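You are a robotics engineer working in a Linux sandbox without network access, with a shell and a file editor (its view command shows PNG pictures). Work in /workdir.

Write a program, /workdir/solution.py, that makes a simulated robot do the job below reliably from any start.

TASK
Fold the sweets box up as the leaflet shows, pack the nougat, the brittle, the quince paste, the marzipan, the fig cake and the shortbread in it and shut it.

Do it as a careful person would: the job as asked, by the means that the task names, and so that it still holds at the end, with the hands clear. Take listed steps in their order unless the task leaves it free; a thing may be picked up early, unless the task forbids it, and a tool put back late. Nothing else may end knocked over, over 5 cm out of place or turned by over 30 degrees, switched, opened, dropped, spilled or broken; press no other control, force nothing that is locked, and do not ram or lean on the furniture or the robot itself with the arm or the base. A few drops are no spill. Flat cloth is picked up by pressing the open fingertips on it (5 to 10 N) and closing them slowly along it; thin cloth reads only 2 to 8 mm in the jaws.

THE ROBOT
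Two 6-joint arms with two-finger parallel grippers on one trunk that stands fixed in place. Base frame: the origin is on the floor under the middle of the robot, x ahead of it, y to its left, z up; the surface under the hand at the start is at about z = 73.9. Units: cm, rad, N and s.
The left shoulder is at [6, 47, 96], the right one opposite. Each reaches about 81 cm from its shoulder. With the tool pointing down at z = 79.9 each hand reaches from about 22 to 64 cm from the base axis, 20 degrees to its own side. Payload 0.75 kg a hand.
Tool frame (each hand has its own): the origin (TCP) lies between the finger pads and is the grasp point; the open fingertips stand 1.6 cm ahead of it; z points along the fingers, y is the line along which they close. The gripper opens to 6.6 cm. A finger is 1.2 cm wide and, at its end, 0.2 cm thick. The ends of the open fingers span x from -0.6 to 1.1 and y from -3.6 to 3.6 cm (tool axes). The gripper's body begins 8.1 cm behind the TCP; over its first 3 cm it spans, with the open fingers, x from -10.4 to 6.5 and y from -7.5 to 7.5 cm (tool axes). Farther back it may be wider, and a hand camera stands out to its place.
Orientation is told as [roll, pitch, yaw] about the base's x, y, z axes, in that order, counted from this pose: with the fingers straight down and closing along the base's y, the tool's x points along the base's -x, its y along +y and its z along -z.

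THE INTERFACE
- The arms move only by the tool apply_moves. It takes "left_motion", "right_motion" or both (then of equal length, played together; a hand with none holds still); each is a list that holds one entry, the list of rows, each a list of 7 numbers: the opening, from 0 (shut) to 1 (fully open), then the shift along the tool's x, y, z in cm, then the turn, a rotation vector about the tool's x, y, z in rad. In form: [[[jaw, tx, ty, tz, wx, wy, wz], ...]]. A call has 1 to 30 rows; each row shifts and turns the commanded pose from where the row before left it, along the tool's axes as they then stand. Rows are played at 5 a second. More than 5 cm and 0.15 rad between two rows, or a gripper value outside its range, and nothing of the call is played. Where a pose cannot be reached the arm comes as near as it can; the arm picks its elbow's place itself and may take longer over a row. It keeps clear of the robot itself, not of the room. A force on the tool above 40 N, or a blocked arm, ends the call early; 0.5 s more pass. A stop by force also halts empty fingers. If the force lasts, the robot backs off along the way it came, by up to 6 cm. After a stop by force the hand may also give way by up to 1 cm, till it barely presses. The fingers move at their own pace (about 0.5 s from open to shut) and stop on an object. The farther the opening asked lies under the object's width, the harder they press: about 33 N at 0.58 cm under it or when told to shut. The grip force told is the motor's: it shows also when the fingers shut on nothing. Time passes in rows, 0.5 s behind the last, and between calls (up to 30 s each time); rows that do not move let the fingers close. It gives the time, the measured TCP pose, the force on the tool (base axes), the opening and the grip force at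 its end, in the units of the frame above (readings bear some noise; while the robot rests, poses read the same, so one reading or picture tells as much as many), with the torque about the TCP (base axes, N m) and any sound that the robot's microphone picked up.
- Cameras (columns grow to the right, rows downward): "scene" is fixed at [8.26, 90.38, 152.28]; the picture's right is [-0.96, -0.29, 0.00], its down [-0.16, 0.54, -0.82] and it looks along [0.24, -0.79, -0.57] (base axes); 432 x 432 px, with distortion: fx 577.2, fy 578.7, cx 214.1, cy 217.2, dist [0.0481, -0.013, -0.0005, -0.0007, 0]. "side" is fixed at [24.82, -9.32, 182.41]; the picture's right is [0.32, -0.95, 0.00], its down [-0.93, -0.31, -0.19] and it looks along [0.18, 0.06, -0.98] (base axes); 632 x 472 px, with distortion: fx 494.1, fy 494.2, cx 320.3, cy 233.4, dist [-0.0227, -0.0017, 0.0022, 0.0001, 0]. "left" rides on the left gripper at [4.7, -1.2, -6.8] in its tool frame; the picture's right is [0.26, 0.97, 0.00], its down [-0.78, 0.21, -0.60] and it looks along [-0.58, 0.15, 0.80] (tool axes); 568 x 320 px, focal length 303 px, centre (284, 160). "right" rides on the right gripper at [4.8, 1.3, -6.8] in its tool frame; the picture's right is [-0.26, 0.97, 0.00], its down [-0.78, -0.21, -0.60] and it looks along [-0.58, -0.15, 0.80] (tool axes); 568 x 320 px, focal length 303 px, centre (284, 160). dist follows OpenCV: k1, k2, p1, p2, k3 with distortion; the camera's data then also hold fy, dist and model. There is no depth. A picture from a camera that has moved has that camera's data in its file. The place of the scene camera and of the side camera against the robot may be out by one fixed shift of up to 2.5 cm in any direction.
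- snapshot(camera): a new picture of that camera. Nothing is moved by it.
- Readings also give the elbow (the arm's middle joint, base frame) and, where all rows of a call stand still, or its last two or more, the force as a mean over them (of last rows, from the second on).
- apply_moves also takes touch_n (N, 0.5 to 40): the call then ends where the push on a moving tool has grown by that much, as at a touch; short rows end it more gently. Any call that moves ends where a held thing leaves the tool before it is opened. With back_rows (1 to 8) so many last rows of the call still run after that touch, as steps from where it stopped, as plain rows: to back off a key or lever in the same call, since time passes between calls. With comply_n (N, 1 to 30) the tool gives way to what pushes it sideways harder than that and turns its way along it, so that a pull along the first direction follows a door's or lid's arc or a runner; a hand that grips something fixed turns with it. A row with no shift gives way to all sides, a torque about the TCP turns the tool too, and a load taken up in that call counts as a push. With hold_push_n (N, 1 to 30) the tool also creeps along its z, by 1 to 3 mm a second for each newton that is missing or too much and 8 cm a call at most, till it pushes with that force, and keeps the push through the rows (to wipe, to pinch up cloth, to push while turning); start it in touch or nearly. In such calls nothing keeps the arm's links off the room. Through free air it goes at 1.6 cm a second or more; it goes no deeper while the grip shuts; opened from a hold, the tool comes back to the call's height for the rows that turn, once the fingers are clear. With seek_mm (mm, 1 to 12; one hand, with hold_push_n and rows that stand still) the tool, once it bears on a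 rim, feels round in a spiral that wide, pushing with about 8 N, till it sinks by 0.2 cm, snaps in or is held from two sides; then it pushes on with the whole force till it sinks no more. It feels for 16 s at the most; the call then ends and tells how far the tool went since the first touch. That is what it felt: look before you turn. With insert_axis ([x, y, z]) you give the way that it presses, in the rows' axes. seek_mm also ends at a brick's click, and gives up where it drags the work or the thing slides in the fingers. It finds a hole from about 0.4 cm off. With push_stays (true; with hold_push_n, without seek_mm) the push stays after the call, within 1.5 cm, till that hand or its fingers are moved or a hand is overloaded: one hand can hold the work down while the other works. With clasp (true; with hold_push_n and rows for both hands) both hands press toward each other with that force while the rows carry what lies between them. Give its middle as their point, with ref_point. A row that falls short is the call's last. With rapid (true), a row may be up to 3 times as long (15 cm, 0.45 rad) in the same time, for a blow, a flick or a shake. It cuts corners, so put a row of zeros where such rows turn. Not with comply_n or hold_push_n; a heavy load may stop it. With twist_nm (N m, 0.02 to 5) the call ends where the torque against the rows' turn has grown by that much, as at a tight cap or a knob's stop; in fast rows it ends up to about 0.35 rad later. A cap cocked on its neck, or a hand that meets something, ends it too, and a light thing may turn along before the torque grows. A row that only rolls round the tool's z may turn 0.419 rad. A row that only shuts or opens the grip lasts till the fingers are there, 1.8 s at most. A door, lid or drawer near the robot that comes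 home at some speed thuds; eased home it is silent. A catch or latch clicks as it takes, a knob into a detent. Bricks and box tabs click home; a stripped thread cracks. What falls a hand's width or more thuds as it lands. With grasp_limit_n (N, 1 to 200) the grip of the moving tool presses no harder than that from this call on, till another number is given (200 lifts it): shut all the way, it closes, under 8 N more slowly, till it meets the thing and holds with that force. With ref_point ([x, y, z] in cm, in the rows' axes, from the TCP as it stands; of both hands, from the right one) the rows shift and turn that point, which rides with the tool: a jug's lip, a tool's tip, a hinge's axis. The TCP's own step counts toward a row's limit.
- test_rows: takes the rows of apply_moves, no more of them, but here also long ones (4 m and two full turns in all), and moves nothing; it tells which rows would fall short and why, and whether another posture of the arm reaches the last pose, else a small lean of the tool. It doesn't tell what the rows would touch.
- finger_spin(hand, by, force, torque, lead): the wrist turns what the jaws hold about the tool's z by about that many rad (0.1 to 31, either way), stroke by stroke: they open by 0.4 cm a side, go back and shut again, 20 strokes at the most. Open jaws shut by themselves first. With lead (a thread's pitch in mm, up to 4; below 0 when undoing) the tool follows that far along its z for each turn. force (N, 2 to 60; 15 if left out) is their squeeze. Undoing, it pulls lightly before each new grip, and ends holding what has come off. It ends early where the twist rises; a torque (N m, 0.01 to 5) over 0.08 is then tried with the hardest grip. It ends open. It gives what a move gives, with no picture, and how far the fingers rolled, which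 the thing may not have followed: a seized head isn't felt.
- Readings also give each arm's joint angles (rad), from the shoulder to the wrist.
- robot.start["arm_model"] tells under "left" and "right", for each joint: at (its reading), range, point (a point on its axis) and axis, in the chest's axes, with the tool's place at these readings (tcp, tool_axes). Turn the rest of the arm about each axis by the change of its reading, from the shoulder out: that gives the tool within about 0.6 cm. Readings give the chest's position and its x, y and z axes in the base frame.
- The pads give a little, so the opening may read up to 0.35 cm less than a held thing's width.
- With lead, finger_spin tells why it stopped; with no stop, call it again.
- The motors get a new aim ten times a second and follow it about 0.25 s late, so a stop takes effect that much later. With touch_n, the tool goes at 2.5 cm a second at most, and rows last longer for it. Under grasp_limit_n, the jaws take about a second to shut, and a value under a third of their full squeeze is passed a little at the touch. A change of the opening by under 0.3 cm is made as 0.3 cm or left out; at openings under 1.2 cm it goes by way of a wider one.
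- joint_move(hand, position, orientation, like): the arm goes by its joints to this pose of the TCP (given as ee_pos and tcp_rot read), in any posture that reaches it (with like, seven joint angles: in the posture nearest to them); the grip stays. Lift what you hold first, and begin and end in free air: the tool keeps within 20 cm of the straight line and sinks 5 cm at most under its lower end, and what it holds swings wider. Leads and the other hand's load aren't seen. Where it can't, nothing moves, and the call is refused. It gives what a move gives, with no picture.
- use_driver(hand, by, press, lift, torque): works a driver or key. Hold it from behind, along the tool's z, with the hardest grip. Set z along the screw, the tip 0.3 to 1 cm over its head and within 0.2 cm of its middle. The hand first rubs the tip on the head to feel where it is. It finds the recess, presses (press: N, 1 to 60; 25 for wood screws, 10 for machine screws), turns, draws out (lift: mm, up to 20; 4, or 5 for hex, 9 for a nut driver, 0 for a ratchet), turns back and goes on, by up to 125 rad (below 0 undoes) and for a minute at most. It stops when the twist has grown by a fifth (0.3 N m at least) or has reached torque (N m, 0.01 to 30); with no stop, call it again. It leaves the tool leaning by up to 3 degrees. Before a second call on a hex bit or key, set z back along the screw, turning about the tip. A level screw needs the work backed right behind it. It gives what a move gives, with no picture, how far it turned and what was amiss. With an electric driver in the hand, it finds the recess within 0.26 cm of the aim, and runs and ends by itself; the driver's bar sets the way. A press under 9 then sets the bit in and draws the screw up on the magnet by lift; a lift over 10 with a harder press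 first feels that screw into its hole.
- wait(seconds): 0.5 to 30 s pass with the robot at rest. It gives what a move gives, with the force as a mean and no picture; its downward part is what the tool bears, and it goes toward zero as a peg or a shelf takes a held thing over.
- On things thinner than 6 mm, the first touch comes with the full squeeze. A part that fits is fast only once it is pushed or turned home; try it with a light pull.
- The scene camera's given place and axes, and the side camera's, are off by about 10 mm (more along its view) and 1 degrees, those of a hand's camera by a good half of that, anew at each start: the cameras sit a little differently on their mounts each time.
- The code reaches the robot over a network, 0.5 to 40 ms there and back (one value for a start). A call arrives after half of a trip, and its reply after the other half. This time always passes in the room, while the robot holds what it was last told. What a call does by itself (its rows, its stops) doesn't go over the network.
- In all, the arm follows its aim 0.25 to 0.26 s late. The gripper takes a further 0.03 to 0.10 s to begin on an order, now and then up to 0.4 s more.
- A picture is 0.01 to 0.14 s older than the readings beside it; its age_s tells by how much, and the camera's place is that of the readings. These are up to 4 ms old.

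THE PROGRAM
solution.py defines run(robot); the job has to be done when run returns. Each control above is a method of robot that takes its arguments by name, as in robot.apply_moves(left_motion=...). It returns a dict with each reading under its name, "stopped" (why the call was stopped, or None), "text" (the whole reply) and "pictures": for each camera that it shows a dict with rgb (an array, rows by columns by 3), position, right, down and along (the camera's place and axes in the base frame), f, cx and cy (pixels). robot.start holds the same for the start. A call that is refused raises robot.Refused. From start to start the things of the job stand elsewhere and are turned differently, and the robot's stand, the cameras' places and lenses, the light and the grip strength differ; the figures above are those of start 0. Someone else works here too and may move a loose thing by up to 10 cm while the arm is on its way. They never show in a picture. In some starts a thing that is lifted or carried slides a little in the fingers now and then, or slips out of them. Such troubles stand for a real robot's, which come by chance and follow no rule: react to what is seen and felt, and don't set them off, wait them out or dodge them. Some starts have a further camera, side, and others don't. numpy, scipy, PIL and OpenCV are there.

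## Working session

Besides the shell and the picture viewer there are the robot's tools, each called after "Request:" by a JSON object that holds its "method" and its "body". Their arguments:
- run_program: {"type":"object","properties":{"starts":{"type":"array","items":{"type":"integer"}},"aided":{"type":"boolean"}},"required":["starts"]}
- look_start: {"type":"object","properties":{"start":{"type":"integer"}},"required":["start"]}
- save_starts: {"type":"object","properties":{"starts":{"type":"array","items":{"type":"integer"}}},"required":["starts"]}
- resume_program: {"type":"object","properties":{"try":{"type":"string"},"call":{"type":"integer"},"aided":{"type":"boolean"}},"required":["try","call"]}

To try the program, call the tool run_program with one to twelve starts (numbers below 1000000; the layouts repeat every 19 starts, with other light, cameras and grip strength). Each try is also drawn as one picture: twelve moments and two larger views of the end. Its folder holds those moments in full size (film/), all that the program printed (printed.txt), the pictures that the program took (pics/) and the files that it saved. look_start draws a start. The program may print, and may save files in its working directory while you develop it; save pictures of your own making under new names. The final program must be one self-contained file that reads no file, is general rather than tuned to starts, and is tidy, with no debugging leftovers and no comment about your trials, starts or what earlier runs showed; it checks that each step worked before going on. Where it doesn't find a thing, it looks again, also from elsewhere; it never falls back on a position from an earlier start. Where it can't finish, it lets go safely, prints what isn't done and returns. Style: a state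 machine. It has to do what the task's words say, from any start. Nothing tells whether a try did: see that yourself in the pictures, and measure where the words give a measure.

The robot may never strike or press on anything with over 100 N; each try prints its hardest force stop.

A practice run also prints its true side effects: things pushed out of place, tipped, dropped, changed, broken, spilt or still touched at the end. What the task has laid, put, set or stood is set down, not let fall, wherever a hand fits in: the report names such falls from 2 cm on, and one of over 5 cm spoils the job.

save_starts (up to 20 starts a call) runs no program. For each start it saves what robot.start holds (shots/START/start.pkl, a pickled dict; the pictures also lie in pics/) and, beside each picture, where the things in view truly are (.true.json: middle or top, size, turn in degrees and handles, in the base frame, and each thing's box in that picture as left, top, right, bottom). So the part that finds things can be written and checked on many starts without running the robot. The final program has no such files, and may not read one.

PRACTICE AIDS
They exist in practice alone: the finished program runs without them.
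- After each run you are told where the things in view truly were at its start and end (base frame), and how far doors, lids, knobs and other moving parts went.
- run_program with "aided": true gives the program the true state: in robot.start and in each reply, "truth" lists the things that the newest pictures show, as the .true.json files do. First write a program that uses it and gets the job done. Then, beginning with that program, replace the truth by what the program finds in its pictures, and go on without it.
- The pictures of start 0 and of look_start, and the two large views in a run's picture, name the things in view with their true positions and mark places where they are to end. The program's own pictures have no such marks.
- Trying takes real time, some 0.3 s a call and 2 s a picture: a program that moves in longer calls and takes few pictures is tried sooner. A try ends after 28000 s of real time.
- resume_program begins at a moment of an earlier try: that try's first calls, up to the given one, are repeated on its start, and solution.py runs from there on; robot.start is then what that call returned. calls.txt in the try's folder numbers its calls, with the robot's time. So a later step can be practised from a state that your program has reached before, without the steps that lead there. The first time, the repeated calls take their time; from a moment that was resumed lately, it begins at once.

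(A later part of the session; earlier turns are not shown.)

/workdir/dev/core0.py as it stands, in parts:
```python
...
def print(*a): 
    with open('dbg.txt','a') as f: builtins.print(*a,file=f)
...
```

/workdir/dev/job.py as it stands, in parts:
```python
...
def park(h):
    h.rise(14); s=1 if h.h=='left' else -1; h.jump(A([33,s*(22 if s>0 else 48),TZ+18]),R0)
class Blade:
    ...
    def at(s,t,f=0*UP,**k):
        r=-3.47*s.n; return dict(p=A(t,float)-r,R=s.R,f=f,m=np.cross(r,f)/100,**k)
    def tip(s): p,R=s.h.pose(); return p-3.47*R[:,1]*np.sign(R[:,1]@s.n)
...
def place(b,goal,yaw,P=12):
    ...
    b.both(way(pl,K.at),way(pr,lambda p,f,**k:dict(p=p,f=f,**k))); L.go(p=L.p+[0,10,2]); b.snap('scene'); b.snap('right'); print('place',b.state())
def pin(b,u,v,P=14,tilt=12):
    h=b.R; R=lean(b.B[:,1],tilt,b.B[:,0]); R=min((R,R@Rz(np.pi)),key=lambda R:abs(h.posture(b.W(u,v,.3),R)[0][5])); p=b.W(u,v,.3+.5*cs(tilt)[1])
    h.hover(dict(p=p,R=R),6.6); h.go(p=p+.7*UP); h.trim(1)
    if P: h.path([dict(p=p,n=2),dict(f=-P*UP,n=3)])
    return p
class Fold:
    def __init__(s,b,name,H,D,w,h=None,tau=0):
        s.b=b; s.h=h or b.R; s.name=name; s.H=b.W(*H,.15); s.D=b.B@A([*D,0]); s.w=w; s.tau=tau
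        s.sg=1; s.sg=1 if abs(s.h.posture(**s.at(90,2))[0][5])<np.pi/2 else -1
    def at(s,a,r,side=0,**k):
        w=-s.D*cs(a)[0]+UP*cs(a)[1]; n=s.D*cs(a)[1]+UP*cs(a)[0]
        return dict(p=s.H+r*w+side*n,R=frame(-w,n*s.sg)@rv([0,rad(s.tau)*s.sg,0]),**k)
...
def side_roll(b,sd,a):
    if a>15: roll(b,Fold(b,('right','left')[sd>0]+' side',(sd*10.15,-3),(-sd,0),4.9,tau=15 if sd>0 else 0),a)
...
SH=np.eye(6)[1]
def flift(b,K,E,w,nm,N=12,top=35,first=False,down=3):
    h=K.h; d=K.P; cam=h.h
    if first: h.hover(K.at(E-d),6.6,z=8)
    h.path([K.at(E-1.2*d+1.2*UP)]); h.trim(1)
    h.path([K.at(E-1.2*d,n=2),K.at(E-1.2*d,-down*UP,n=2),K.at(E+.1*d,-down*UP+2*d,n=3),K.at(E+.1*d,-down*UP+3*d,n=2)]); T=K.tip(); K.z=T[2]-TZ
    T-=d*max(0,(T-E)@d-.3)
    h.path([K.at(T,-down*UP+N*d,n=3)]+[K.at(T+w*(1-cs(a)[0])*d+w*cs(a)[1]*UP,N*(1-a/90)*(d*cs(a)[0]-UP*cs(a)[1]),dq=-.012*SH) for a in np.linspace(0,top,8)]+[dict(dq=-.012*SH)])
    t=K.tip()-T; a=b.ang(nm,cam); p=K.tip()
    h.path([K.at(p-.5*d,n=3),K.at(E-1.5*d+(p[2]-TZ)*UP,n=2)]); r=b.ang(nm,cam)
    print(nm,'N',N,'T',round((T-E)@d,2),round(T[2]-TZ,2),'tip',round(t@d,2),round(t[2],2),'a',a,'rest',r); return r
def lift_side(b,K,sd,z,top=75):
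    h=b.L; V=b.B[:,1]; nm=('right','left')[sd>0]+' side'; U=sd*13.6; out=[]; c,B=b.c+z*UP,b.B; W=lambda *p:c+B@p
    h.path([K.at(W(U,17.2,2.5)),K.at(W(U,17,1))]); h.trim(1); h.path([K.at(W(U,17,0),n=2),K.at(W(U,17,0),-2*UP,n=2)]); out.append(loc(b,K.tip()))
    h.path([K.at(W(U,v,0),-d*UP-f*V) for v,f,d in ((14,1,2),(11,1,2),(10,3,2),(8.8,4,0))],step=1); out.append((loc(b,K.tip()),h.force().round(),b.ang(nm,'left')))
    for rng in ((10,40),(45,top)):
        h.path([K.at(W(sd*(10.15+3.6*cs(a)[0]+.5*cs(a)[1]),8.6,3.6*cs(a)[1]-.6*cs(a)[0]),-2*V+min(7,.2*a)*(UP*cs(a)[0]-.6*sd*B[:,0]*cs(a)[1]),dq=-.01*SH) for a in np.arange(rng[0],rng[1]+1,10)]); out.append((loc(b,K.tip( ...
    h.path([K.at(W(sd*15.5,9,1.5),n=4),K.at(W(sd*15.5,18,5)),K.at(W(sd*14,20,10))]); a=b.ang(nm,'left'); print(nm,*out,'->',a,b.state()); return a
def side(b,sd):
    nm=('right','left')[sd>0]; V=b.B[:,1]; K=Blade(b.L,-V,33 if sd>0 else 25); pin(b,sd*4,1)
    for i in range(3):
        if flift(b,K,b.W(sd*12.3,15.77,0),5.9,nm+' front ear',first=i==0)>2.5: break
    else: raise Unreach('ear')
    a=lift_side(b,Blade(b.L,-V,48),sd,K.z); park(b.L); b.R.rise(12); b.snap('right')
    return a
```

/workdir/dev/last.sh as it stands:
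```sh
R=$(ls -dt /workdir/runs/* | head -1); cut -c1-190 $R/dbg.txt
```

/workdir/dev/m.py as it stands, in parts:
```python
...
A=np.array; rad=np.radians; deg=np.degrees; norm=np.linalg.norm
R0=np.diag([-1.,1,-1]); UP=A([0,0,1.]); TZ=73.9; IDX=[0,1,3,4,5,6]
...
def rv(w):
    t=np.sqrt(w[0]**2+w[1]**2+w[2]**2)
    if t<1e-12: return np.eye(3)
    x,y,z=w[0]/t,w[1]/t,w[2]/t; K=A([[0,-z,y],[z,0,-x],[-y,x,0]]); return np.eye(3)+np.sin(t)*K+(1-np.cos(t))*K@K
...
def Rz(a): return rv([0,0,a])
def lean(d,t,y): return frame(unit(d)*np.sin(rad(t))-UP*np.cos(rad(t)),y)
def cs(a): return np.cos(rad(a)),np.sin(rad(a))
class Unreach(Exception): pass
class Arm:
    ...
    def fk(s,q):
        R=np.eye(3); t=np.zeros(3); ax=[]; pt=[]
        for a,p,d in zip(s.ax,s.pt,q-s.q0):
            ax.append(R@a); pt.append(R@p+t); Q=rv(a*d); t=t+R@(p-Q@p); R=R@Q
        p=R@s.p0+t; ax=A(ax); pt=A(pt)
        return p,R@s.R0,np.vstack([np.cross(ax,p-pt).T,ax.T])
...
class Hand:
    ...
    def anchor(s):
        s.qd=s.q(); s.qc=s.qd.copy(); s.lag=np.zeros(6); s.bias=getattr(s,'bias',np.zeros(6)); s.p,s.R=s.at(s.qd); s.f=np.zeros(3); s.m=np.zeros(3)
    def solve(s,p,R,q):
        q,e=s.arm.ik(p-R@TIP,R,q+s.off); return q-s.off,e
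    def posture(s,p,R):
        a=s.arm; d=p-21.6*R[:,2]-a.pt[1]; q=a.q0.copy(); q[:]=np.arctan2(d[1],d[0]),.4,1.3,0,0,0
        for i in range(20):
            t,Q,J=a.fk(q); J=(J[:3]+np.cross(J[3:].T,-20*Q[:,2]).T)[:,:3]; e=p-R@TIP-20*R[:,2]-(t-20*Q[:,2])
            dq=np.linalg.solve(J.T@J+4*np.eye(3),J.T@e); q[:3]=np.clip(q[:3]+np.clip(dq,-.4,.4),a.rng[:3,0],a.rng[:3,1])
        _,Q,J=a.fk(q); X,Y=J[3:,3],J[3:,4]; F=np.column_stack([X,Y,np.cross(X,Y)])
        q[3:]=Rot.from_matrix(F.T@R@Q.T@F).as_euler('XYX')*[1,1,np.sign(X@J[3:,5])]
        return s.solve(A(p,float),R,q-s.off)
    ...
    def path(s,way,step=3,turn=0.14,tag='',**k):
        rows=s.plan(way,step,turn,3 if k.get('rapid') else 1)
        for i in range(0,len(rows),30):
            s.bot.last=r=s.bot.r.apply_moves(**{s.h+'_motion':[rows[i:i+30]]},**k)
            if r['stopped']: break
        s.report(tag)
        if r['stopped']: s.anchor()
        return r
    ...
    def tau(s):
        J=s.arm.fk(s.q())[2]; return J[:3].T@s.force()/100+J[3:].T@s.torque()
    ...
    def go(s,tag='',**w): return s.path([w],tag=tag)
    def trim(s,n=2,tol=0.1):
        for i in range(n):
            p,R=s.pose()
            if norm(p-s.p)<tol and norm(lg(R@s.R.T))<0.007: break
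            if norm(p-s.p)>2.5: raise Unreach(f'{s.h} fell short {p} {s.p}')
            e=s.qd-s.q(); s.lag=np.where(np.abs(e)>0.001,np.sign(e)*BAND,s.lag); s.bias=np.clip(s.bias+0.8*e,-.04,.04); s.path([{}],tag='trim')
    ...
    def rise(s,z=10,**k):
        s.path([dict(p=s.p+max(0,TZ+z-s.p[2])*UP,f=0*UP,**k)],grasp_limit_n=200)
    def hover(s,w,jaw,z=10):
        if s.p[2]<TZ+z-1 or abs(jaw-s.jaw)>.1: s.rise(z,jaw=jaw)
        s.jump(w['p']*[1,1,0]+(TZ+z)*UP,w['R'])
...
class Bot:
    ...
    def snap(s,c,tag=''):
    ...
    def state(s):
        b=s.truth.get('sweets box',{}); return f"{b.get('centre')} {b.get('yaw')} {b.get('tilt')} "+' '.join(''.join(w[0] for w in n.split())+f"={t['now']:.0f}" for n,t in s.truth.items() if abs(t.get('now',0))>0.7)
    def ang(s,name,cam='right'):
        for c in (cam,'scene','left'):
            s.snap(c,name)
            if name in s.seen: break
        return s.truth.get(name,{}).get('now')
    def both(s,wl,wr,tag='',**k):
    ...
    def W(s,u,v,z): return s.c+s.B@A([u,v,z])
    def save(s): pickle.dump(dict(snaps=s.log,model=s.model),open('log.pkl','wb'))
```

Request:
{"method": "resume_program", "body": {"try": "044_start17", "call": 12, "aided": true}}

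```text
start 17: the program ran to its end; ended at 49 s after 30 calls; force stops 0; side effects: sweets box is still touched; picture: runs/049_start17/film.png
truly, at the start (base frame, cm): sweets box middle [41.2, -15.1, 74.0], turned -179.0 degrees; nougat middle [28.4, 10.8, 74.8], turned 5.0 degrees; sweets box inside top [41.2, -15.3, 74.2], turned -179.0 degrees; brittle middle [29.3, 21.3, 74.8], turned -24.0 degrees; quince paste middle [39.0, 9.9, 74.8], turned -4.0 degrees; marzipan middle [40.4, 23.0, 74.8], turned -30.0 degrees; fig cake middle [56.7, 9.2, 74.8], turned 20.0 degrees; shortbread middle [48.5, 11.5, 74.8], turned 36.0 degrees; sweets box inner wall middle [40.9, 3.0, 74.0], turned to 0.0 degrees (shut 90.0, open 0.0); sweets box right side middle [28.6, -15.4, 74.0], turned to 0.0 degrees (shut 90.0, open 0.0); sweets box wall top middle [40.9, 0.3, 74.0], turned to -0.0 degrees (shut 90.0, open 0.0); sweets box right front ear middle [28.4, -2.6, 74.0], turned to -0.0 degrees (shut 90.0, open 0.0); sweets box front wall middle [41.0, -2.5, 74.0], turned to -0.0 degrees (shut 90.0, open 0.0); sweets box right back ear middle [28.8, -27.9, 74.0], turned to 0.0 degrees (shut 90.0, open 0.0); sweets box back wall middle [41.4, -27.8, 74.0], turned to -0.0 degrees (shut 90.0, open 0.0); sweets box left side middle [53.8, -14.9, 74.0], turned to 0.0 degrees (shut 90.0, open 0.0)
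truly, at the end (base frame, cm): sweets box middle [35.0, -25.3, 74.0], turned -170.0 degrees; nougat middle [28.4, 10.8, 74.8], turned 5.0 degrees; sweets box inside top [35.0, -25.5, 74.2], turned -170.0 degrees; brittle middle [29.3, 21.3, 74.8], turned -24.0 degrees; quince paste middle [39.0, 9.9, 74.8], turned -4.0 degrees; marzipan middle [40.4, 23.0, 74.8], turned -30.0 degrees; fig cake middle [56.7, 9.2, 74.8], turned 20.0 degrees; shortbread middle [48.5, 11.5, 74.8], turned 36.0 degrees; sweets box left front ear middle [45.2, -10.6, 74.2], turned to 2.1 degrees (shut 90.0, open 0.0); sweets box left side middle [47.4, -23.2, 74.0], turned to 0.0 degrees (shut 90.0, open 0.0); sweets box front wall middle [32.8, -12.9, 74.1], turned to 0.0 degrees (shut 90.0, open 0.0); sweets box wall top middle [32.3, -10.2, 74.1], turned to 0.2 degrees (shut 90.0, open 0.0); sweets box inner wall middle [31.9, -7.5, 74.1], turned to -0.0 degrees (shut 90.0, open 0.0); sweets box back wall middle [37.1, -37.8, 74.0], turned to 0.0 degrees (shut 90.0, open 0.0); sweets box left back ear middle [49.5, -35.6, 74.1], turned to 0.0 degrees (shut 90.0, open 0.0); sweets box right side middle [22.5, -27.5, 74.1], turned to 0.0 degrees (shut 90.0, open 0.0)
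truly, parts that move: sweets box inner wall turns from 90 (shut) to 0 (open) degrees: 0 at the start, 0 to 0 on the way, -0 at the end; sweets box right side turns from 90 (shut) to 0 (open) degrees: 0 at the start, 0 to 0 on the way, 0 at the end; sweets box wall top turns from 90 (shut) to 0 (open) degrees: -0 at the start, -0 to 0.2 on the way, 0.2 at the end; sweets box right front ear turns from 90 (shut) to 0 (open) degrees: -0 at the start, -0 to -0 on the way, -0 at the end; sweets box front wall turns from 90 (shut) to 0 (open) degrees: -0 at the start, -0 to -0 on the way, 0 at the end; sweets box right back ear turns from 90 (shut) to 0 (open) degrees: 0 at the start, 0 to 0 on the way, 0 at the end; sweets box back wall turns from 90 (shut) to 0 (open) degrees: -0 at the start, -0 to -0 on the way, 0 at the end; sweets box left side turns from 90 (shut) to 0 (open) degrees: 0 at the start, 0 to 0 on the way, 0 at the end
left front ear N 12 T -0.16 -0.1 tip 2.23 3.28 a 0.0 rest 0.0
left front ear N 12 T -0.25 -0.1 tip 2.34 3.88 a 0.0 rest 0.0
left front ear N 12 T -0.25 -0.09 tip 2.53 4.03 a 2.1 rest 2.1
FAIL ear
```

```bash
cd /workdir
python3 - <<'E'
s=open('dev/job.py').read()
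a=s.index("def flift"); e=s.index("def lift_side")
s=s[:a]+'''def flift(b,K,E,w,nm,N=12,top=35,first=False,down=3,back=0):
    h=K.h; d=K.P; cam=h.h; o=b.R if h is b.L else b.L; f0=o.f.copy(); c0=b.c.copy()
    two=lambda w,v:b.both(*((w,v) if h is b.L else (v,w)))
    if first: h.hover(K.at(E-d),6.6,z=8)
    h.path([K.at(E-1.2*d+1.2*UP)]); h.trim(1)
    h.path([K.at(E-1.2*d,n=2),K.at(E-1.2*d,-down*UP,n=2),K.at(E+.2*d,-down*UP+2*d,n=3),K.at(E+.2*d,-down*UP+4*d,n=2)]); T=K.tip(); K.z=T[2]-TZ
    T-=d*max(0,(T-E)@d-.4)
    two([K.at(T,-down*UP+N*d,n=3)]+[K.at(T+w*(1-cs(a)[0])*d+w*cs(a)[1]*UP,N*(1-a/120)*(d*cs(a)[0]-UP*cs(a)[1]),dq=-.012*SH*(h is b.L)) for a in np.linspace(0,top,6)]+[dict(dq=-.012*SH*(h is b.L))],[dict(f=f0-back*d,n=3)]+[{}]*7)
    t=K.tip()-T; a=b.ang(nm,cam); p=K.tip(); mv=(b.c-c0)@d
    two([K.at(p-.5*d,n=3),K.at(E-1.8*d+(p[2]-TZ)*UP,n=2)],[dict(f=f0,n=2),{}]); r=b.ang(nm,cam)
    print(nm,'N',N,'T',round((T-E)@d,2),round(T[2]-TZ,2),'tip',round(t@d,2),round(t[2],2),'a',a,'rest',r,'moved',round(mv,1)); return r
def stop(b,K,E):
    h=K.h; d=K.P; h.hover(K.at(E-d),6.6,z=8); h.path([K.at(E-.8*d+1.2*UP)]); h.trim(1)
    h.path([K.at(E-.8*d,n=2),K.at(E-.8*d,-4*UP,n=2),K.at(E+.2*d,-5*UP+2*d,n=3)])
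'''+s[e:]
open('dev/job.py','w').write(s)
E
cat > solution.py <<'E'
import sys; sys.path.insert(0,'/workdir/dev')
from job import *
def run(robot):
    b=Bot(robot,17); b.snap('scene'); b.snap('right'); V=b.B[:,1]
    try:
        stop(b,Blade(b.L,-V,35),b.W(12.3,15.77,0))
        K=Blade(b.R,V,22)
        for i,N in enumerate((5,7,9,7)): flift(b,K,b.W(12.7,-15.45,0),5.6,'left back ear',N,13 if i<3 else 45,i==0)
        b.L.rise(8); b.R.rise(10); b.snap('right'); V=b.B[:,1]
        pin(b,5,0,16)
        K=Blade(b.L,-V,33)
        for i,N in enumerate((12,12,12)): flift(b,K,b.W(12.3,15.77,0),5.9,'left front ear',N,13,i==0,back=8)
        K=Blade(b.L,-V,22)
        for i,N in enumerate((12,12,12)): flift(b,K,b.W(0,20.37,0),7,'inner wall',N,14,i==0,back=8)
    except Unreach as e: print('FAIL',e)
    finally: b.snap('scene'); print(b.state()); b.save()
E
```

```text
(no output)
```

Request:
{"method": "resume_program", "body": {"try": "044_start17", "call": 12, "aided": true}}

```text
start 17: the program ran to its end; ended at 113 s after 88 calls; force stops 0; side effects: sweets box is still touched; picture: runs/050_start17/film.png
truly, at the start (base frame, cm): sweets box middle [41.2, -15.1, 74.0], turned -179.0 degrees; nougat middle [28.4, 10.8, 74.8], turned 5.0 degrees; sweets box inside top [41.2, -15.3, 74.2], turned -179.0 degrees; brittle middle [29.3, 21.3, 74.8], turned -24.0 degrees; quince paste middle [39.0, 9.9, 74.8], turned -4.0 degrees; marzipan middle [40.4, 23.0, 74.8], turned -30.0 degrees; fig cake middle [56.7, 9.2, 74.8], turned 20.0 degrees; shortbread middle [48.5, 11.5, 74.8], turned 36.0 degrees; sweets box inner wall middle [40.9, 3.0, 74.0], turned to 0.0 degrees (shut 90.0, open 0.0); sweets box right side middle [28.6,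 -15.4, 74.0], turned to 0.0 degrees (shut 90.0, open 0.0); sweets box wall top middle [40.9, 0.3, 74.0], turned to -0.0 degrees (shut 90.0, open 0.0); sweets box right front ear middle [28.4, -2.6, 74.0], turned to -0.0 degrees (shut 90.0, open 0.0); sweets box front wall middle [41.0, -2.5, 74.0], turned to -0.0 degrees (shut 90.0, open 0.0); sweets box right back ear middle [28.8, -27.9, 74.0], turned to 0.0 degrees (shut 90.0, open 0.0); sweets box back wall middle [41.4, -27.8, 74.0], turned to -0.0 degrees (shut 90.0, open 0.0); sweets box left side middle [53.8, -14.9, 74.0], turned to 0.0 degrees (shut 90.0, open 0.0)
truly, at the end (base frame, cm): sweets box middle [37.2, -27.7, 74.0], turned -151.0 degrees; nougat middle [28.4, 10.8, 74.8], turned 5.0 degrees; sweets box inside top [37.3, -27.9, 74.2], turned -151.0 degrees; brittle middle [29.3, 21.3, 74.8], turned -24.0 degrees; quince paste middle [39.0, 9.9, 74.8], turned -4.0 degrees; marzipan middle [40.4, 23.0, 74.8], turned -30.0 degrees; fig cake middle [56.7, 9.2, 74.8], turned 20.0 degrees; shortbread middle [48.5, 11.5, 74.8], turned 36.0 degrees; sweets box inner wall middle [28.4, -11.8, 74.1], turned to 0.8 degrees (shut 90.0, open 0.0); sweets box wall top middle [29.8, -14.2, 74.1], turned to 0.6 degrees (shut 90.0, open 0.0); sweets box left side middle [48.3, -21.6, 74.1], turned to 0.2 degrees (shut 90.0, open 0.0); sweets box front wall middle [31.1, -16.7, 74.1], turned to 0.0 degrees (shut 90.0, open 0.0); sweets box left front ear middle [42.2, -10.6, 74.9], turned to 16.4 degrees (shut 90.0, open 0.0); sweets box right front ear middle [20.0, -22.6, 74.1], turned to 0.3 degrees (shut 90.0, open 0.0); sweets box back wall middle [43.3, -38.8, 74.0], turned to 0.0 degrees (shut 90.0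, open 0.0); sweets box left back ear middle [53.9, -32.0, 76.0], turned to 45.3 degrees (shut 90.0, open 0.0)
truly, parts that move: sweets box inner wall turns from 90 (shut) to 0 (open) degrees: 0 at the start, 0 to 3.8 on the way, 0.8 at the end; sweets box right side turns from 90 (shut) to 0 (open) degrees: 0 at the start, 0 to 0 on the way, 0 at the end; sweets box wall top turns from 90 (shut) to 0 (open) degrees: -0 at the start, -0 to 4.5 on the way, 0.6 at the end; sweets box right front ear turns from 90 (shut) to 0 (open) degrees: -0 at the start, -0 to 0.3 on the way, 0.3 at the end; sweets box front wall turns from 90 (shut) to 0 (open) degrees: -0 at the start, -0 to 7.7 on the way, 0 at the end; sweets box right back ear turns from 90 (shut) to 0 (open) degrees: 0 at the start, 0 to 0 on the way, 0 at the end; sweets box back wall turns from 90 (shut) to 0 (open) degrees: -0 at the start, -0.9 to -0 on the way, 0 at the end; sweets box left side turns from 90 (shut) to 0 (open) degrees: 0 at the start, 0 to 0.2 on the way, 0.2 at the end
left back ear N 5 T -0.11 0.13 tip 0.1 0.99 a 10.6 rest 0.1 moved -0.0
left back ear N 7 T -0.08 0.11 tip 0.34 1.77 a 18.8 rest 3.9 moved -0.1
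left back ear N 9 T 0.01 0.06 tip 5.39 1.53 a 82.7 rest 46.4 moved 0.1
left back ear N 7 T 0.4 0.11 tip 3.67 3.58 a 63.4 rest 46.4 moved 0.3
left front ear N 12 T -0.22 -0.1 tip 0.89 1.62 a 16.7 rest 4.1 moved 0.6
left front ear N 12 T 0.37 -0.06 tip 2.84 2.09 a 16.0 rest 15.9 moved -0.5
left front ear N 12 T 0.4 -0.03 tip 2.42 2.18 a 16.4 rest 16.4 moved 0.0
inner wall N 12 T 0.21 -0.04 tip 1.5 1.86 a 3.8 rest 0.8 moved 1.3
inner wall N 12 T 0.19 -0.03 tip 1.56 1.92 a 3.6 rest 0.8 moved 1.2
inner wall N 12 T 0.15 -0.03 tip 1.3 1.83 a 3.8 rest 0.8 moved 0.9
[37.2, -27.7, 74.0] -151.0 0 iw=1 lfe=16 lbe=45
```

```bash
cd /workdir
python3 - <<'E'
s=open('dev/job.py').read()
a=s.index("def pin("); e=s.index("class Fold")
s=s[:a]+'''def pin(b,u,v,P=15,tilt=12):
    h=b.R; R=lean(b.B[:,1],tilt,b.B[:,0]); R=min((R,R@Rz(np.pi)),key=lambda R:abs(h.posture(b.W(u,v,.3),R)[0][5])); p=b.W(u,v,.3+.5*cs(tilt)[1])
    if h.f[2]<0: h.path([dict(f=0*UP,n=2),dict(p=h.p+1.5*UP),dict(p=p+1.5*UP,R=R)])
    else: h.hover(dict(p=p,R=R),6.6); h.go(p=p+.7*UP); h.trim(1)
    if P: h.path([dict(p=p,n=2),dict(f=-P*UP,n=3)])
    return p
'''+s[e:]
s=s[:s.index("def side(b,sd)")]+'''def side(b,sd):
    nm=('right','left')[sd>0]; K=Blade(b.L,-b.B[:,1],36); pin(b,sd*9.5,2,16,20)
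    for i in range(3):
        if flift(b,K,b.W(sd*12.1,15.77,0),5.9,nm+' front ear',top=25,first=i==0,back=8)>2.5: break
    else: raise Unreach('ear')
    pin(b,sd*2.5,4.5,16,20)
    a=lift_side(b,Blade(b.L,-b.B[:,1],48),sd,K.z,65); park(b.L); b.R.rise(12); b.snap('right')
    return a
'''
open('dev/job.py','w').write(s)
E
cat > solution.py <<'E'
import sys; sys.path.insert(0,'/workdir/dev')
from job import *
def run(robot):
    b=Bot(robot,17); b.snap('scene'); b.snap('right')
    try:
        a=side(b,1)
        place(b,(44,-22),0); park(b.L); side_roll(b,1,a); side_roll(b,-1,side(b,-1))
    except Unreach as e: print('FAIL',e)
    finally: b.snap('scene'); b.save()
E
```

```text
(no output)
```

Request:
{"method": "resume_program", "body": {"try": "044_start17", "call": 12, "aided": true}}

```text
start 17: the program ran to its end; ended at 46 s after 30 calls; force stops 1, the hardest at 40 N; side effects: sweets box is still touched; picture: runs/051_start17/film.png
truly, at the start (base frame, cm): sweets box middle [41.2, -15.1, 74.0], turned -179.0 degrees; nougat middle [28.4, 10.8, 74.8], turned 5.0 degrees; sweets box inside top [41.2, -15.3, 74.2], turned -179.0 degrees; brittle middle [29.3, 21.3, 74.8], turned -24.0 degrees; quince paste middle [39.0, 9.9, 74.8], turned -4.0 degrees; marzipan middle [40.4, 23.0, 74.8], turned -30.0 degrees; fig cake middle [56.7, 9.2, 74.8], turned 20.0 degrees; shortbread middle [48.5, 11.5, 74.8], turned 36.0 degrees; sweets box inner wall middle [40.9, 3.0, 74.0], turned to 0.0 degrees (shut 90.0, open 0.0); sweets box right side middle [28.6, -15.4, 74.0], turned to 0.0 degrees (shut 90.0, open 0.0); sweets box wall top middle [40.9, 0.3, 74.0], turned to -0.0 degrees (shut 90.0, open 0.0); sweets box right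 front ear middle [28.4, -2.6, 74.0], turned to -0.0 degrees (shut 90.0, open 0.0); sweets box front wall middle [41.0, -2.5, 74.0], turned to -0.0 degrees (shut 90.0, open 0.0); sweets box right back ear middle [28.8, -27.9, 74.0], turned to 0.0 degrees (shut 90.0, open 0.0); sweets box back wall middle [41.4, -27.8, 74.0], turned to -0.0 degrees (shut 90.0, open 0.0); sweets box left side middle [53.8, -14.9, 74.0], turned to 0.0 degrees (shut 90.0, open 0.0)
truly, at the end (base frame, cm): sweets box middle [35.5, -27.5, 74.0], turned -171.0 degrees; nougat middle [28.4, 10.8, 74.8], turned 5.0 degrees; sweets box inside top [35.5, -27.6, 74.2], turned -171.0 degrees; brittle middle [29.3, 21.3, 74.8], turned -24.0 degrees; quince paste middle [39.0, 9.9, 74.8], turned -4.0 degrees; marzipan middle [40.4, 23.0, 74.8], turned -30.0 degrees; fig cake middle [56.7, 9.2, 74.8], turned 20.0 degrees; shortbread middle [48.5, 11.5, 74.8], turned 36.0 degrees; sweets box left front ear middle [46.0, -13.0, 74.1], turned to 1.2 degrees (shut 90.0, open 0.0); sweets box left side middle [47.9, -25.6, 74.1], turned to 0.0 degrees (shut 90.0, open 0.0); sweets box front wall middle [33.6, -15.0, 74.1], turned to 0.0 degrees (shut 90.0, open 0.0); sweets box wall top middle [33.1, -12.2, 74.1], turned to 0.2 degrees (shut 90.0, open 0.0); sweets box inner wall middle [32.7, -9.5, 74.1], turned to -0.0 degrees (shut 90.0, open 0.0); sweets box left back ear middle [49.8, -38.0, 74.1], turned to 0.2 degrees (shut 90.0, open 0.0); sweets box back wall middle [37.4, -40.0, 74.1], turned to 0.0 degrees (shut 90.0, open 0.0); sweets box right front ear middle [21.1, -16.8, 74.1], turned to 0.0 degrees (shut 90.0, open 0.0)
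truly, parts that move: sweets box inner wall turns from 90 (shut) to 0 (open) degrees: 0 at the start, 0 to 0 on the way, -0 at the end; sweets box right side turns from 90 (shut) to 0 (open) degrees: 0 at the start, 0 to 0 on the way, 0 at the end; sweets box wall top turns from 90 (shut) to 0 (open) degrees: -0 at the start, -0 to 0.2 on the way, 0.2 at the end; sweets box right front ear turns from 90 (shut) to 0 (open) degrees: -0 at the start, -0 to -0 on the way, 0 at the end; sweets box front wall turns from 90 (shut) to 0 (open) degrees: -0 at the start, -0 to -0 on the way, 0 at the end; sweets box right back ear turns from 90 (shut) to 0 (open) degrees: 0 at the start, 0 to 0 on the way, 0 at the end; sweets box back wall turns from 90 (shut) to 0 (open) degrees: -0 at the start, -0 to -0 on the way, 0 at the end; sweets box left side turns from 90 (shut) to 0 (open) degrees: 0 at the start, 0 to 0 on the way, 0 at the end
left front ear N 12 T -0.04 -0.09 tip 0.33 0.04 a 0.6 rest 0.6 moved 0.3
left front ear N 12 T 0.26 -0.07 tip 2.64 2.92 a 1.2 rest 1.2 moved -0.0
left front ear N 12 T 0.37 -0.06 tip 2.21 2.71 a 1.2 rest 1.2 moved 1.3
FAIL ear
```

```bash
cd /workdir; bash dev/last.sh | sed -n 3,40p | cut -c1-150
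```

```text
 16.0 r  [ 40.  -44.9  84.4] e [0.2 0.  0.5] [ 0.1 -0.7 -0.1] F [-0. -0. -4.] -2 j 6.59 0.0
 17.8 r jump [ 43.  -19.8  83. ] e [-0.5 -0.3 -0.9] [-0.6  1.2  0.2] F [-4. -2.  0.] -1 j 6.59 0.1
 19.0 r  [ 42.9 -19.9  74.4] e [-0.6 -0.3 -0.6] [-0.3  1.   0.4] F [-0. -1.  6.] -2 j 6.58 0.0
 19.7 r trim [ 43.4 -19.6  74.6] e [-0.1 -0.1 -0.4] [-0.5  0.4 -0.1] F [-0. -1. -2.] -3 j 6.59 0.1
 21.3 r  [ 43.6 -19.5  74.3] e [ 0.1  0.  -0. ] [-1.9 -0.8  0. ] F [-4.  1. 31.] -2 j 6.59 0.1
 22.7 l jump [43.  -6.8 80.3] e [-0.2  0.5 -1.6] [1.4 0.8 0.2] F [-4.  6.  2.] 27 j 6.59 0.0
 23.7 l  [42.6 -6.6 75.8] e [-0.6  0.5 -1.3] [ 1.2  1.2 -0.2] F [-0.  1.  3.] 27 j 6.59 0.1
 24.4 l trim [43.3 -7.  76.7] e [ 0.1  0.1 -0.5] [0.4 0.  0.3] F [-1.  1. -2.] 28 j 6.59 0.0
 26.8 l  [44.  -8.1 75.8] e [ 0.5  0.4 -0.1] [0.1 0.6 0.7] F [-9. 16. 11.] 30 j 6.59 0.7
 28.2 l  [44.4 -8.3 76. ] e [ 0.3  0.3 -2.4] [-1.8  1.3  1.6] F [-2.  2.  1.] 5 j 6.58 0.0 stopped in row 5 (right hand): the force on the tool passed
 28.2 r  [ 43.7 -19.6  74.4] e [ 0.2  0.  -0. ] [-0.2  0.1 -0.1] F [-2.  0.  5.] 1 j 6.59 0.0 stopped in row 5 (right hand): the force on the tool pas
     snap 2 left left front ear [34.8, -24.0, 74.0] -168.0 0 
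 29.8 l  [43.5 -6.9 76.2] e [ 0.4 -0.3  0.3] [-0.4 -0.5  0.3] F [ 6. -6. -3.] 14 j 6.59 0.1
 29.8 r  [ 43.6 -19.5  74.4] e [-0.1  0.   0. ] [-2.5 -1.6  2.9] F [-2.  5. 14.] -3 j 6.58 0.1
     snap 3 left left front ear [34.8, -24.1, 74.0] -168.0 0 
 30.6 l  [44.2 -7.9 78.3] e [ 0.5 -0.2  1.2] [-0.7 -0.8  0.5] F [-5.  7.  2.] 13 j 6.59 0.1
 31.3 l trim [43.7 -7.9 77.4] e [ 0.  -0.1  0.2] [ 0.  -0.1 -0.4] F [ 0. -1.  2.] 13 j 6.59 0.1
 33.8 l  [44.3 -9.1 75.9] e [ 0.3 -0.  -0.1] [0.  0.2 0.1] F [-5. 11.  5.] 16 j 6.59 0.0
 36.3 l  [ 41.8 -12.3  78.9] e [-2.6 -2.7  0.6] [-3.   1.1 -1.1] F [ 2. -3. -4.] 6 j 6.59 0.0
 36.3 r  [ 42.3 -17.5  74.4] e [-1.4  2.1  0. ] [0.6 0.2 2.5] F [ 2. -2.  6.] -4 j 6.59 0.1
     snap 4 left left front ear [34.3, -24.2, 74.1] -171.0 0 lfe=1
 37.9 l  [43.8 -7.1 78.1] e [ 0.2 -0.  -0.6] [-0.1 -0.  -0.1] F [ 6. -7. -3.] 15 j 6.59 0.1
 37.9 r  [ 42.8 -18.8  74.3] e [-0.9  0.8 -0. ] [-2.5 -1.2  4. ] F [-4.  6. 15.] -3 j 6.59 0.1
     snap 5 left left front ear [34.8, -25.3, 74.0] -171.0 0 lfe=1
 38.7 l  [44.6 -9.5 77.2] e [-0.1 -0.1  0.1] [-0.2 -0.1  0. ] F [-5.  6.  2.] 15 j 6.59 0.0
 39.4 l trim [44.6 -9.6 77.1] e [-0.  -0.2  0. ] [-0.2 -0.2 -0.2] F [-7.  7.  2.] 15 j 6.59 0.0
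 41.8 l  [ 45.3 -10.8  75.9] e [ 0.4 -0.1 -0.1] [-0.1  0.2  0.3] F [-4. 10.  4.] 17 j 6.59 0.0
 44.3 l  [ 42.4 -13.8  78.7] e [-3.  -2.4  0.3] [-1.8  1.6 -2.1] F [-10.  13.  -3.] 7 j 6.48 0.0
 44.3 r  [ 42.3 -17.4  74.4] e [-1.4  2.2  0. ] [0.4 0.4 1.7] F [ 1. -3.  7.] -3 j 6.59 0.1
     snap 6 left left front ear [35.1, -26.6, 74.1] -171.0 0 lfe=1
 45.9 l  [44.9 -8.7 77.9] e [ 0.4  0.2 -0.7] [0.6 0.1 0. ] F [ 6. -8. -4.] 17 j 6.59 0.2
 45.9 r  [ 42.7 -18.4  74.4] e [-1.   1.1 -0. ] [-2.3 -1.2  4.1] F [-5.  6. 17.] -4 j 6.59 0.0
     snap 7 left left front ear [35.5, -27.5, 74.0] -171.0 0 lfe=1
     snap 8 scene  [35.5, -27.5, 74.0] -171.0 0 lfe=1
```

```bash
cd /workdir
cat > solution.py <<'E'
import sys; sys.path.insert(0,'/workdir/dev')
from job import *
def run(robot):
    b=Bot(robot,17); rs=np.random.default_rng(1); out=[]
    for h in (b.L,b.R): h.arm=Arm(robot.start['arm_model'][h.h]); h.off*=0; h.anchor()
    def rec(tag):
        for h in (b.L,b.R): out.append(dict(h=h.h,tag=tag,qc=h.qc.copy(),q=h.q(),tau=h.tau(),qr=A(b.last[h.h+'_joint angles'])[IDX],qd=h.qd.copy(),stop=b.last.get('stopped')))
    rec('start')
    for i in range(9):
        W=[]
        for h,sg in ((b.L,1),(b.R,-1)):
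            for k in range(50):
                p=A([rs.uniform(30,50),sg*rs.uniform(14,45),TZ+rs.uniform(12,18)]); R=rv(rs.normal(size=3)*[.3,.3,.5])@R0
                q,e=h.solve(p,R,h.qd)
                if e<.01 and q[4]>.5 and q[2]>.7: break
            W.append(dict(p=p,R=R))
        try:
            b.both(W[:1],W[1:]); rec('far')
            d=rs.choice([-1,1],6)*.035
            for sg in (1,-1):
                b.both(*[[dict(zip('pR',h.at(h.qd+sg*d)))] for h in (b.L,b.R)]); rec('small')
        except Unreach as e: print(e); b.L.anchor(); b.R.anchor()
    pickle.dump((out,robot.start['arm_model']),open('id.pkl','wb'))
E
```

```text
(no output)
```

Request:
{"method": "run_program", "body": {"starts": [17,14], "aided": true}}

```text
start 17: the program ran to its end; ended at 36 s after 27 calls; force stops 0; side effects: none; picture: runs/052_start17/film.png
truly, at the start (base frame, cm): sweets box middle [41.2, -15.1, 74.0], turned -179.0 degrees; nougat middle [28.4, 10.8, 74.8], turned 5.0 degrees; sweets box inside top [41.2, -15.3, 74.2], turned -179.0 degrees; brittle middle [29.3, 21.3, 74.8], turned -24.0 degrees; quince paste middle [39.0, 9.9, 74.8], turned -4.0 degrees; marzipan middle [40.4, 23.0, 74.8], turned -30.0 degrees; fig cake middle [56.7, 9.2, 74.8], turned 20.0 degrees; shortbread middle [48.5, 11.5, 74.8], turned 36.0 degrees; sweets box inner wall middle [40.9, 3.0, 74.0], turned to 0.0 degrees (shut 90.0, open 0.0); sweets box right side middle [28.6, -15.4, 74.0], turned to 0.0 degrees (shut 90.0, open 0.0); sweets box wall top middle [40.9, 0.3, 74.0], turned to -0.0 degrees (shut 90.0, open 0.0); sweets box right front ear middle [28.4, -2.6, 74.0], turned to -0.0 degrees (shut 90.0, open 0.0); sweets box front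 wall middle [41.0, -2.5, 74.0], turned to -0.0 degrees (shut 90.0, open 0.0); sweets box right back ear middle [28.8, -27.9, 74.0], turned to 0.0 degrees (shut 90.0, open 0.0); sweets box back wall middle [41.4, -27.8, 74.0], turned to -0.0 degrees (shut 90.0, open 0.0); sweets box left side middle [53.8, -14.9, 74.0], turned to 0.0 degrees (shut 90.0, open 0.0)
truly, at the end (base frame, cm): sweets box middle [41.2, -15.1, 74.0], turned -179.0 degrees; nougat middle [28.4, 10.8, 74.8], turned 5.0 degrees; sweets box inside top [41.2, -15.3, 74.2], turned -179.0 degrees; brittle middle [29.3, 21.3, 74.8], turned -24.0 degrees; quince paste middle [39.0, 9.9, 74.8], turned -4.0 degrees; marzipan middle [40.4, 23.0, 74.8], turned -30.0 degrees; fig cake middle [56.7, 9.2, 74.8], turned 20.0 degrees; shortbread middle [48.5, 11.5, 74.8], turned 36.0 degrees; sweets box right side middle [28.6, -15.4, 74.0], turned to 0.0 degrees (shut 90.0, open 0.0); sweets box right back ear middle [28.8, -27.9, 74.0], turned to 0.0 degrees (shut 90.0, open 0.0); sweets box back wall middle [41.4, -27.8, 74.0], turned to -0.0 degrees (shut 90.0, open 0.0); sweets box right front ear middle [28.4, -2.6, 74.0], turned to -0.0 degrees (shut 90.0, open 0.0); sweets box front wall middle [41.0, -2.5, 74.0], turned to -0.0 degrees (shut 90.0, open 0.0); sweets box right lid wing middle [30.0, -40.4, 74.0], turned to 0.0 degrees (shut 90.0, open 0.0); sweets box wall top middle [40.9, 0.3, 74.0], turned to -0.0 degrees (shut 90.0, open 0.0); sweets box lid middle [41.7, -39.9, 74.0], turned to 0.0 degrees (shut 90.0, open 0.0)
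truly, parts that move: sweets box inner wall turns from 90 (shut) to 0 (open) degrees: 0 at the start, 0 to 0 on the way, 0 at the end; sweets box right side turns from 90 (shut) to 0 (open) degrees: 0 at the start, 0 to 0 on the way, 0 at the end; sweets box wall top turns from 90 (shut) to 0 (open) degrees: -0 at the start, -0 to -0 on the way, -0 at the end; sweets box right front ear turns from 90 (shut) to 0 (open) degrees: -0 at the start, -0 to -0 on the way, -0 at the end; sweets box front wall turns from 90 (shut) to 0 (open) degrees: -0 at the start, -0 to -0 on the way, -0 at the end; sweets box right back ear turns from 90 (shut) to 0 (open) degrees: 0 at the start, 0 to 0 on the way, 0 at the end; sweets box back wall turns from 90 (shut) to 0 (open) degrees: -0 at the start, -0 to -0 on the way, -0 at the end; sweets box left side turns from 90 (shut) to 0 (open) degrees: 0 at the start, 0 to 0 on the way, 0 at the end

start 14: the program ran to its end; ended at 36 s after 27 calls; force stops 0; side effects: none; picture: runs/052_start14/film.png
truly, at the start (base frame, cm): sweets box middle [40.3, -16.4, 74.0], turned -177.0 degrees; nougat middle [33.1, 10.0, 74.8], turned -15.0 degrees; sweets box inside top [40.3, -16.6, 74.2], turned -177.0 degrees; brittle middle [40.0, 17.1, 74.8], turned -15.0 degrees; quince paste middle [55.3, 8.4, 74.8], turned 10.0 degrees; marzipan middle [50.1, 16.4, 74.8], turned 10.0 degrees; fig cake middle [59.5, 15.9, 74.8], turned -5.0 degrees; shortbread middle [61.7, 25.7, 74.8], turned 34.0 degrees; sweets box front wall middle [39.7, -3.8, 74.0], turned to -0.0 degrees (shut 90.0, open 0.0); sweets box right front ear middle [27.1, -4.3, 74.0], turned to -0.0 degrees (shut 90.0, open 0.0); sweets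 box wall top middle [39.6, -1.0, 74.0], turned to -0.0 degrees (shut 90.0, open 0.0); sweets box inner wall middle [39.4, 1.7, 74.0], turned to 0.0 degrees (shut 90.0, open 0.0); sweets box right side middle [27.7, -17.1, 74.0], turned to 0.0 degrees (shut 90.0, open 0.0); sweets box left front ear middle [52.3, -3.1, 74.0], turned to -0.0 degrees (shut 90.0, open 0.0); sweets box left side middle [52.9, -15.8, 74.0], turned to 0.0 degrees (shut 90.0, open 0.0); sweets box back wall middle [40.9, -29.0, 74.0], turned to -0.0 degrees (shut 90.0, open 0.0)
truly, at the end (base frame, cm): sweets box middle [40.3, -16.4, 74.0], turned -177.0 degrees; nougat middle [33.1, 10.0, 74.8], turned -15.0 degrees; sweets box inside top [40.3, -16.6, 74.2], turned -177.0 degrees; brittle middle [40.0, 17.1, 74.8], turned -15.0 degrees; quince paste middle [55.3, 8.4, 74.8], turned 10.0 degrees; marzipan middle [50.1, 16.4, 74.8], turned 10.0 degrees; fig cake middle [59.5, 15.9, 74.8], turned -5.0 degrees; shortbread middle [61.7, 25.7, 74.8], turned 34.0 degrees; sweets box right side middle [27.7, -17.1, 74.0], turned to 0.0 degrees (shut 90.0, open 0.0); sweets box right back ear middle [28.4, -29.6, 74.0], turned to 0.0 degrees (shut 90.0, open 0.0); sweets box back wall middle [40.9, -29.0, 74.0], turned to -0.0 degrees (shut 90.0, open 0.0); sweets box right front ear middle [27.1, -4.3, 74.0], turned to -0.0 degrees (shut 90.0, open 0.0); sweets box front wall middle [39.7, -3.8, 74.0], turned to -0.0 degrees (shut 90.0, open 0.0); sweets box wall top middle [39.6, -1.0, 74.0], turned to -0.0 degrees (shut 90.0, open 0.0); sweets box left side middle [52.9, -15.8, 74.0], turned to 0.0 degrees (shut 90.0, open 0.0); sweets box inner wall middle [39.4, 1.7, 74.0], turned to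 0.0 degrees (shut 90.0, open 0.0)
truly, parts that move: sweets box front wall turns from 90 (shut) to 0 (open) degrees: -0 at the start, -0 to -0 on the way, -0 at the end; sweets box right front ear turns from 90 (shut) to 0 (open) degrees: -0 at the start, -0 to -0 on the way, -0 at the end; sweets box wall top turns from 90 (shut) to 0 (open) degrees: -0 at the start, -0 to -0 on the way, -0 at the end; sweets box inner wall turns from 90 (shut) to 0 (open) degrees: 0 at the start, 0 to 0 on the way, 0 at the end; sweets box right side turns from 90 (shut) to 0 (open) degrees: 0 at the start, 0 to 0 on the way, 0 at the end; sweets box left front ear turns from 90 (shut) to 0 (open) degrees: -0 at the start, -0 to -0 on the way, -0 at the end; sweets box left side turns from 90 (shut) to 0 (open) degrees: 0 at the start, 0 to 0 on the way, 0 at the end; sweets box back wall turns from 90 (shut) to 0 (open) degrees: -0 at the start, -0 to -0 on the way, -0 at the end
```

```bash
cd /workdir; cat > dev/ident.py <<'E'
import sys; sys.path.insert(0,'/workdir/dev')
from m import *
np.set_printoptions(precision=3)
def feats(arm,q,j):
    p,R,J=arm.fk(q); ax=J[3:].T
    # gravity torque of point masses: at TCP, 20 cm back (wrist), tool x offset
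    Jw=J[:3]+np.cross(ax,-20*R[:,2]).T; Jx=np.cross(ax,R[:,0]).T
    if j==1:
        return [J[2,1]/100,Jw[2,1]/100,(Jw[2,1]-Jw[2,2])/100,Jx[2,1]]
    if j==2: return [J[2,2]/100,Jw[2,2]/100,Jx[2,2]]
    return [J[2,j]/100,Jx[2,j]]
for st in (17,14):
    out,M=pickle.load(open(f'/workdir/runs/052_start{st}/id.pkl','rb'))
    for h in ('left','right'):
        D=[d for d in out if d['h']==h][1:]; arm=Arm(M[h]); print(st,h,'q-qr',np.abs(A([d['q']-d['qr'] for d in D])).max(0))
        E=A([d['qc']-d['q'] for d in D]); T=A([d['tau'] for d in D])
        for j in range(6):
            X=A([[-d['tau'][j],1]+feats(arm,d['q'],j) for d in D]); c=np.linalg.lstsq(X,E[:,j],rcond=1e-4)[0]
            print('  j',j,'K',round(1/c[0],1),'c',deg(c[1:]).round(2),'res',deg((E[:,j]-X@c).std()).round(3),'|tau|',np.percentile(np.abs(T[:,j]),[10,50,90]).round(2),'E',deg(E[:,j].mean()).round(2),deg(E[:,j].std()).round(2))
E
python3 dev/ident.py
```

```text
17 left q-qr [0.002 0.002 0.002 0.002 0.002 0.002]
  j 0 K 5861.4 c [0.06 0.   0.  ] res 0.165 |tau| [0.05 0.16 0.42] E 0.06 0.17
  j 1 K 63.0 c [-2.2  -2.22 -3.8   5.16  0.59] res 0.588 |tau| [0.16 0.48 0.93] E -0.27 0.8
  j 2 K 196.2 c [ 1.15  4.17 -1.45 -0.61] res 0.306 |tau| [0.27 0.59 1.58] E 0.05 0.45
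  j 3 K 79.7 c [-0.49 -1.44  0.32] res 0.26 |tau| [0.03 0.09 0.27] E -0.4 0.3
  j 4 K 848.2 c [-0.16 -1.31  0.03] res 0.381 |tau| [0.1  0.51 1.02] E -0.17 0.39
  j 5 K 11.8 c [ 0.4   0.   -0.34] res 0.289 |tau| [0.   0.02 0.04] E 0.29 0.32
17 right q-qr [0.002 0.002 0.002 0.002 0.002 0.002]
  j 0 K -194.1 c [-0.06  0.    0.  ] res 0.163 |tau| [0.05 0.19 0.45] E -0.04 0.19
  j 1 K 83.2 c [  4.74  -9.51  30.08 -27.57   0.17] res 0.483 |tau| [0.06 0.5  1.08] E -0.03 0.71
  j 2 K 146.9 c [-1.62  4.01 -9.14  0.09] res 0.276 |tau| [0.36 0.62 1.66] E -0.08 0.51
  j 3 K 535.2 c [-0.39  0.53  0.27] res 0.276 |tau| [0.03 0.16 0.3 ] E -0.27 0.29
  j 4 K 6434.6 c [-0.08  1.53  0.12] res 0.287 |tau| [0.01 0.53 1.13] E 0.06 0.29
  j 5 K -42.9 c [ 0.06 -0.   -0.25] res 0.306 |tau| [0.   0.01 0.04] E 0.11 0.32
14 left q-qr [0.002 0.002 0.002 0.002 0.003 0.003]
  j 0 K -541.1 c [0.1 0.  0. ] res 0.294 |tau| [0.09 0.2  0.36] E 0.09 0.3
  j 1 K 87.8 c [-0.93 -3.69  3.39 -1.23  0.82] res 0.472 |tau| [0.11 0.44 1.1 ] E -0.21 0.64
  j 2 K 183.0 c [ 0.75  2.03 -1.17 -0.6 ] res 0.327 |tau| [0.46 0.97 1.79] E 0.11 0.5
  j 3 K 160.3 c [-0.58  0.11  0.24] res 0.222 |tau| [0.03 0.11 0.29] E -0.47 0.24
  j 4 K 3525.6 c [-0.35 -0.62  0.13] res 0.41 |tau| [0.01 0.36 1.04] E -0.28 0.41
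  j 5 K -51.3 c [ 0.26  0.   -0.05] res 0.366 |tau| [0.   0.02 0.05] E 0.24 0.37
14 right q-qr [0.001 0.002 0.003 0.002 0.003 0.002]
  j 0 K -531.2 c [0.1 0.  0. ] res 0.232 |tau| [0.05 0.19 0.39] E 0.1 0.23
  j 1 K 76.3 c [  3.55  -7.46  24.43 -25.47   0.18] res 0.486 |tau| [0.12 0.44 0.92] E -0.02 0.74
  j 2 K 149.6 c [ 0.47  5.61 -3.01  0.02] res 0.337 |tau| [0.16 0.75 1.53] E 0.01 0.53
  j 3 K 142.9 c [-0.71 -1.27  0.44] res 0.234 |tau| [0.02 0.08 0.21] E -0.45 0.27
  j 4 K 18801.0 c [ 0.24 -1.04 -0.28] res 0.362 |tau| [0.05 0.36 0.93] E 0.03 0.37
  j 5 K 256.9 c [ 0.36 -0.    0.35] res 0.27 |tau| [0.   0.01 0.03] E 0.29 0.29
```

```bash
cd /workdir; cat > /tmp/t.py <<'E'
import sys; sys.path.insert(0,'/workdir/dev')
from m import *
out,M=pickle.load(open('/workdir/runs/052_start17/id.pkl','rb'))
D=[d for d in out if d['h']=='right']
for a,d in list(zip(D,D[1:]))[:15]:
    print(d['tag'][0],' | '.join(f"{deg(d['qc'][j]-a['qc'][j]):+5.1f} {deg(d['qc'][j]-d['q'][j]):+.2f} {-d['tau'][j]:+.2f}" for j in (0,1,2,3,4)),deg(d['q'][1:3]).round())
E
python3 /tmp/t.py
```

```text
f -27.9 -0.19 +0.21 |  +6.9 +0.61 -0.52 | +18.9 -0.77 -1.79 |  +5.6 -0.02 +0.24 | -27.4 -0.21 -1.17 [23. 88.]
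s  +2.1 -0.03 +0.13 |  -3.3 -0.97 -1.46 |  -2.0 -0.62 -0.75 |  +2.0 -0.28 +0.16 |  -2.0 -0.17 -0.03 [21. 86.]
s  -2.1 -0.15 -0.25 |  +3.3 +0.59 +0.66 |  +2.7 +0.18 +0.44 |  -2.4 -0.60 -0.17 |  +2.4 +0.30 +0.00 [23. 88.]
f +34.4 +0.04 -0.19 |  -4.0 +0.75 +0.37 | +21.6 +0.42 +0.38 | -53.9 -0.36 +0.07 | +18.8 +0.41 +0.10 [ 19. 109.]
s  +2.0 +0.06 -0.78 |  -3.3 -0.69 -0.23 |  +2.0 +0.31 +1.41 |  -2.0 -0.36 +0.30 |  -2.4 -0.37 +0.87 [ 17. 111.]
s  -2.1 -0.37 +0.39 |  +3.3 +0.82 +0.05 |  -2.7 -0.68 -1.08 |  +2.4 -0.10 -0.30 |  +2.4 +0.25 -0.53 [ 19. 110.]
f -27.6 -0.15 -0.04 | -23.5 -0.39 +0.07 | +17.1 +0.17 +1.55 | +52.5 +0.06 -0.01 | -31.1 -0.10 +0.84 [ -3. 126.]
s  -2.0 -0.14 +0.34 |  +3.3 +0.62 +0.42 |  +2.0 +0.26 +0.59 |  -2.4 -0.71 +0.13 |  -2.0 -0.22 +0.01 [ -1. 128.]
s  +2.1 +0.03 +0.02 |  -3.3 -0.31 -1.01 |  -2.7 -0.88 -0.60 |  +2.4 -0.19 +0.09 |  +2.4 +0.40 +0.28 [ -3. 126.]
f  +0.7 +0.13 -0.49 | +46.1 +0.43 -0.54 | -71.2 -0.49 -1.77 |  +1.2 -0.28 -0.03 | +43.7 +0.23 -1.34 [42. 55.]
s  +2.0 +0.11 -0.76 |  +2.0 +0.48 +0.91 |  +2.7 +0.44 +0.46 |  +2.0 +0.16 -0.30 |  -2.4 -0.26 -0.18 [44. 56.]
s  -2.1 +0.08 -0.07 |  -3.3 -1.75 -1.14 |  -2.7 +0.25 -0.38 |  -2.4 -0.61 -0.03 |  +2.4 -0.17 +0.41 [43. 54.]
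f  +9.4 +0.33 -0.42 | -34.0 -1.00 -0.25 | +59.2 +0.68 +1.43 | -29.6 -0.64 +0.05 | -24.3 +0.07 +0.96 [  8. 113.]
s  -2.1 -0.15 -0.07 |  +3.3 +0.57 +0.53 |  +2.0 +0.37 +0.57 |  -2.0 -0.56 +0.06 |  +2.4 +0.51 +0.15 [ 10. 115.]
s  +2.1 +0.09 +0.33 |  -3.3 -0.73 -0.50 |  -2.7 -0.46 -0.28 |  +2.4 +0.08 +0.15 |  -2.4 -0.11 +0.02 [  8. 113.]
```

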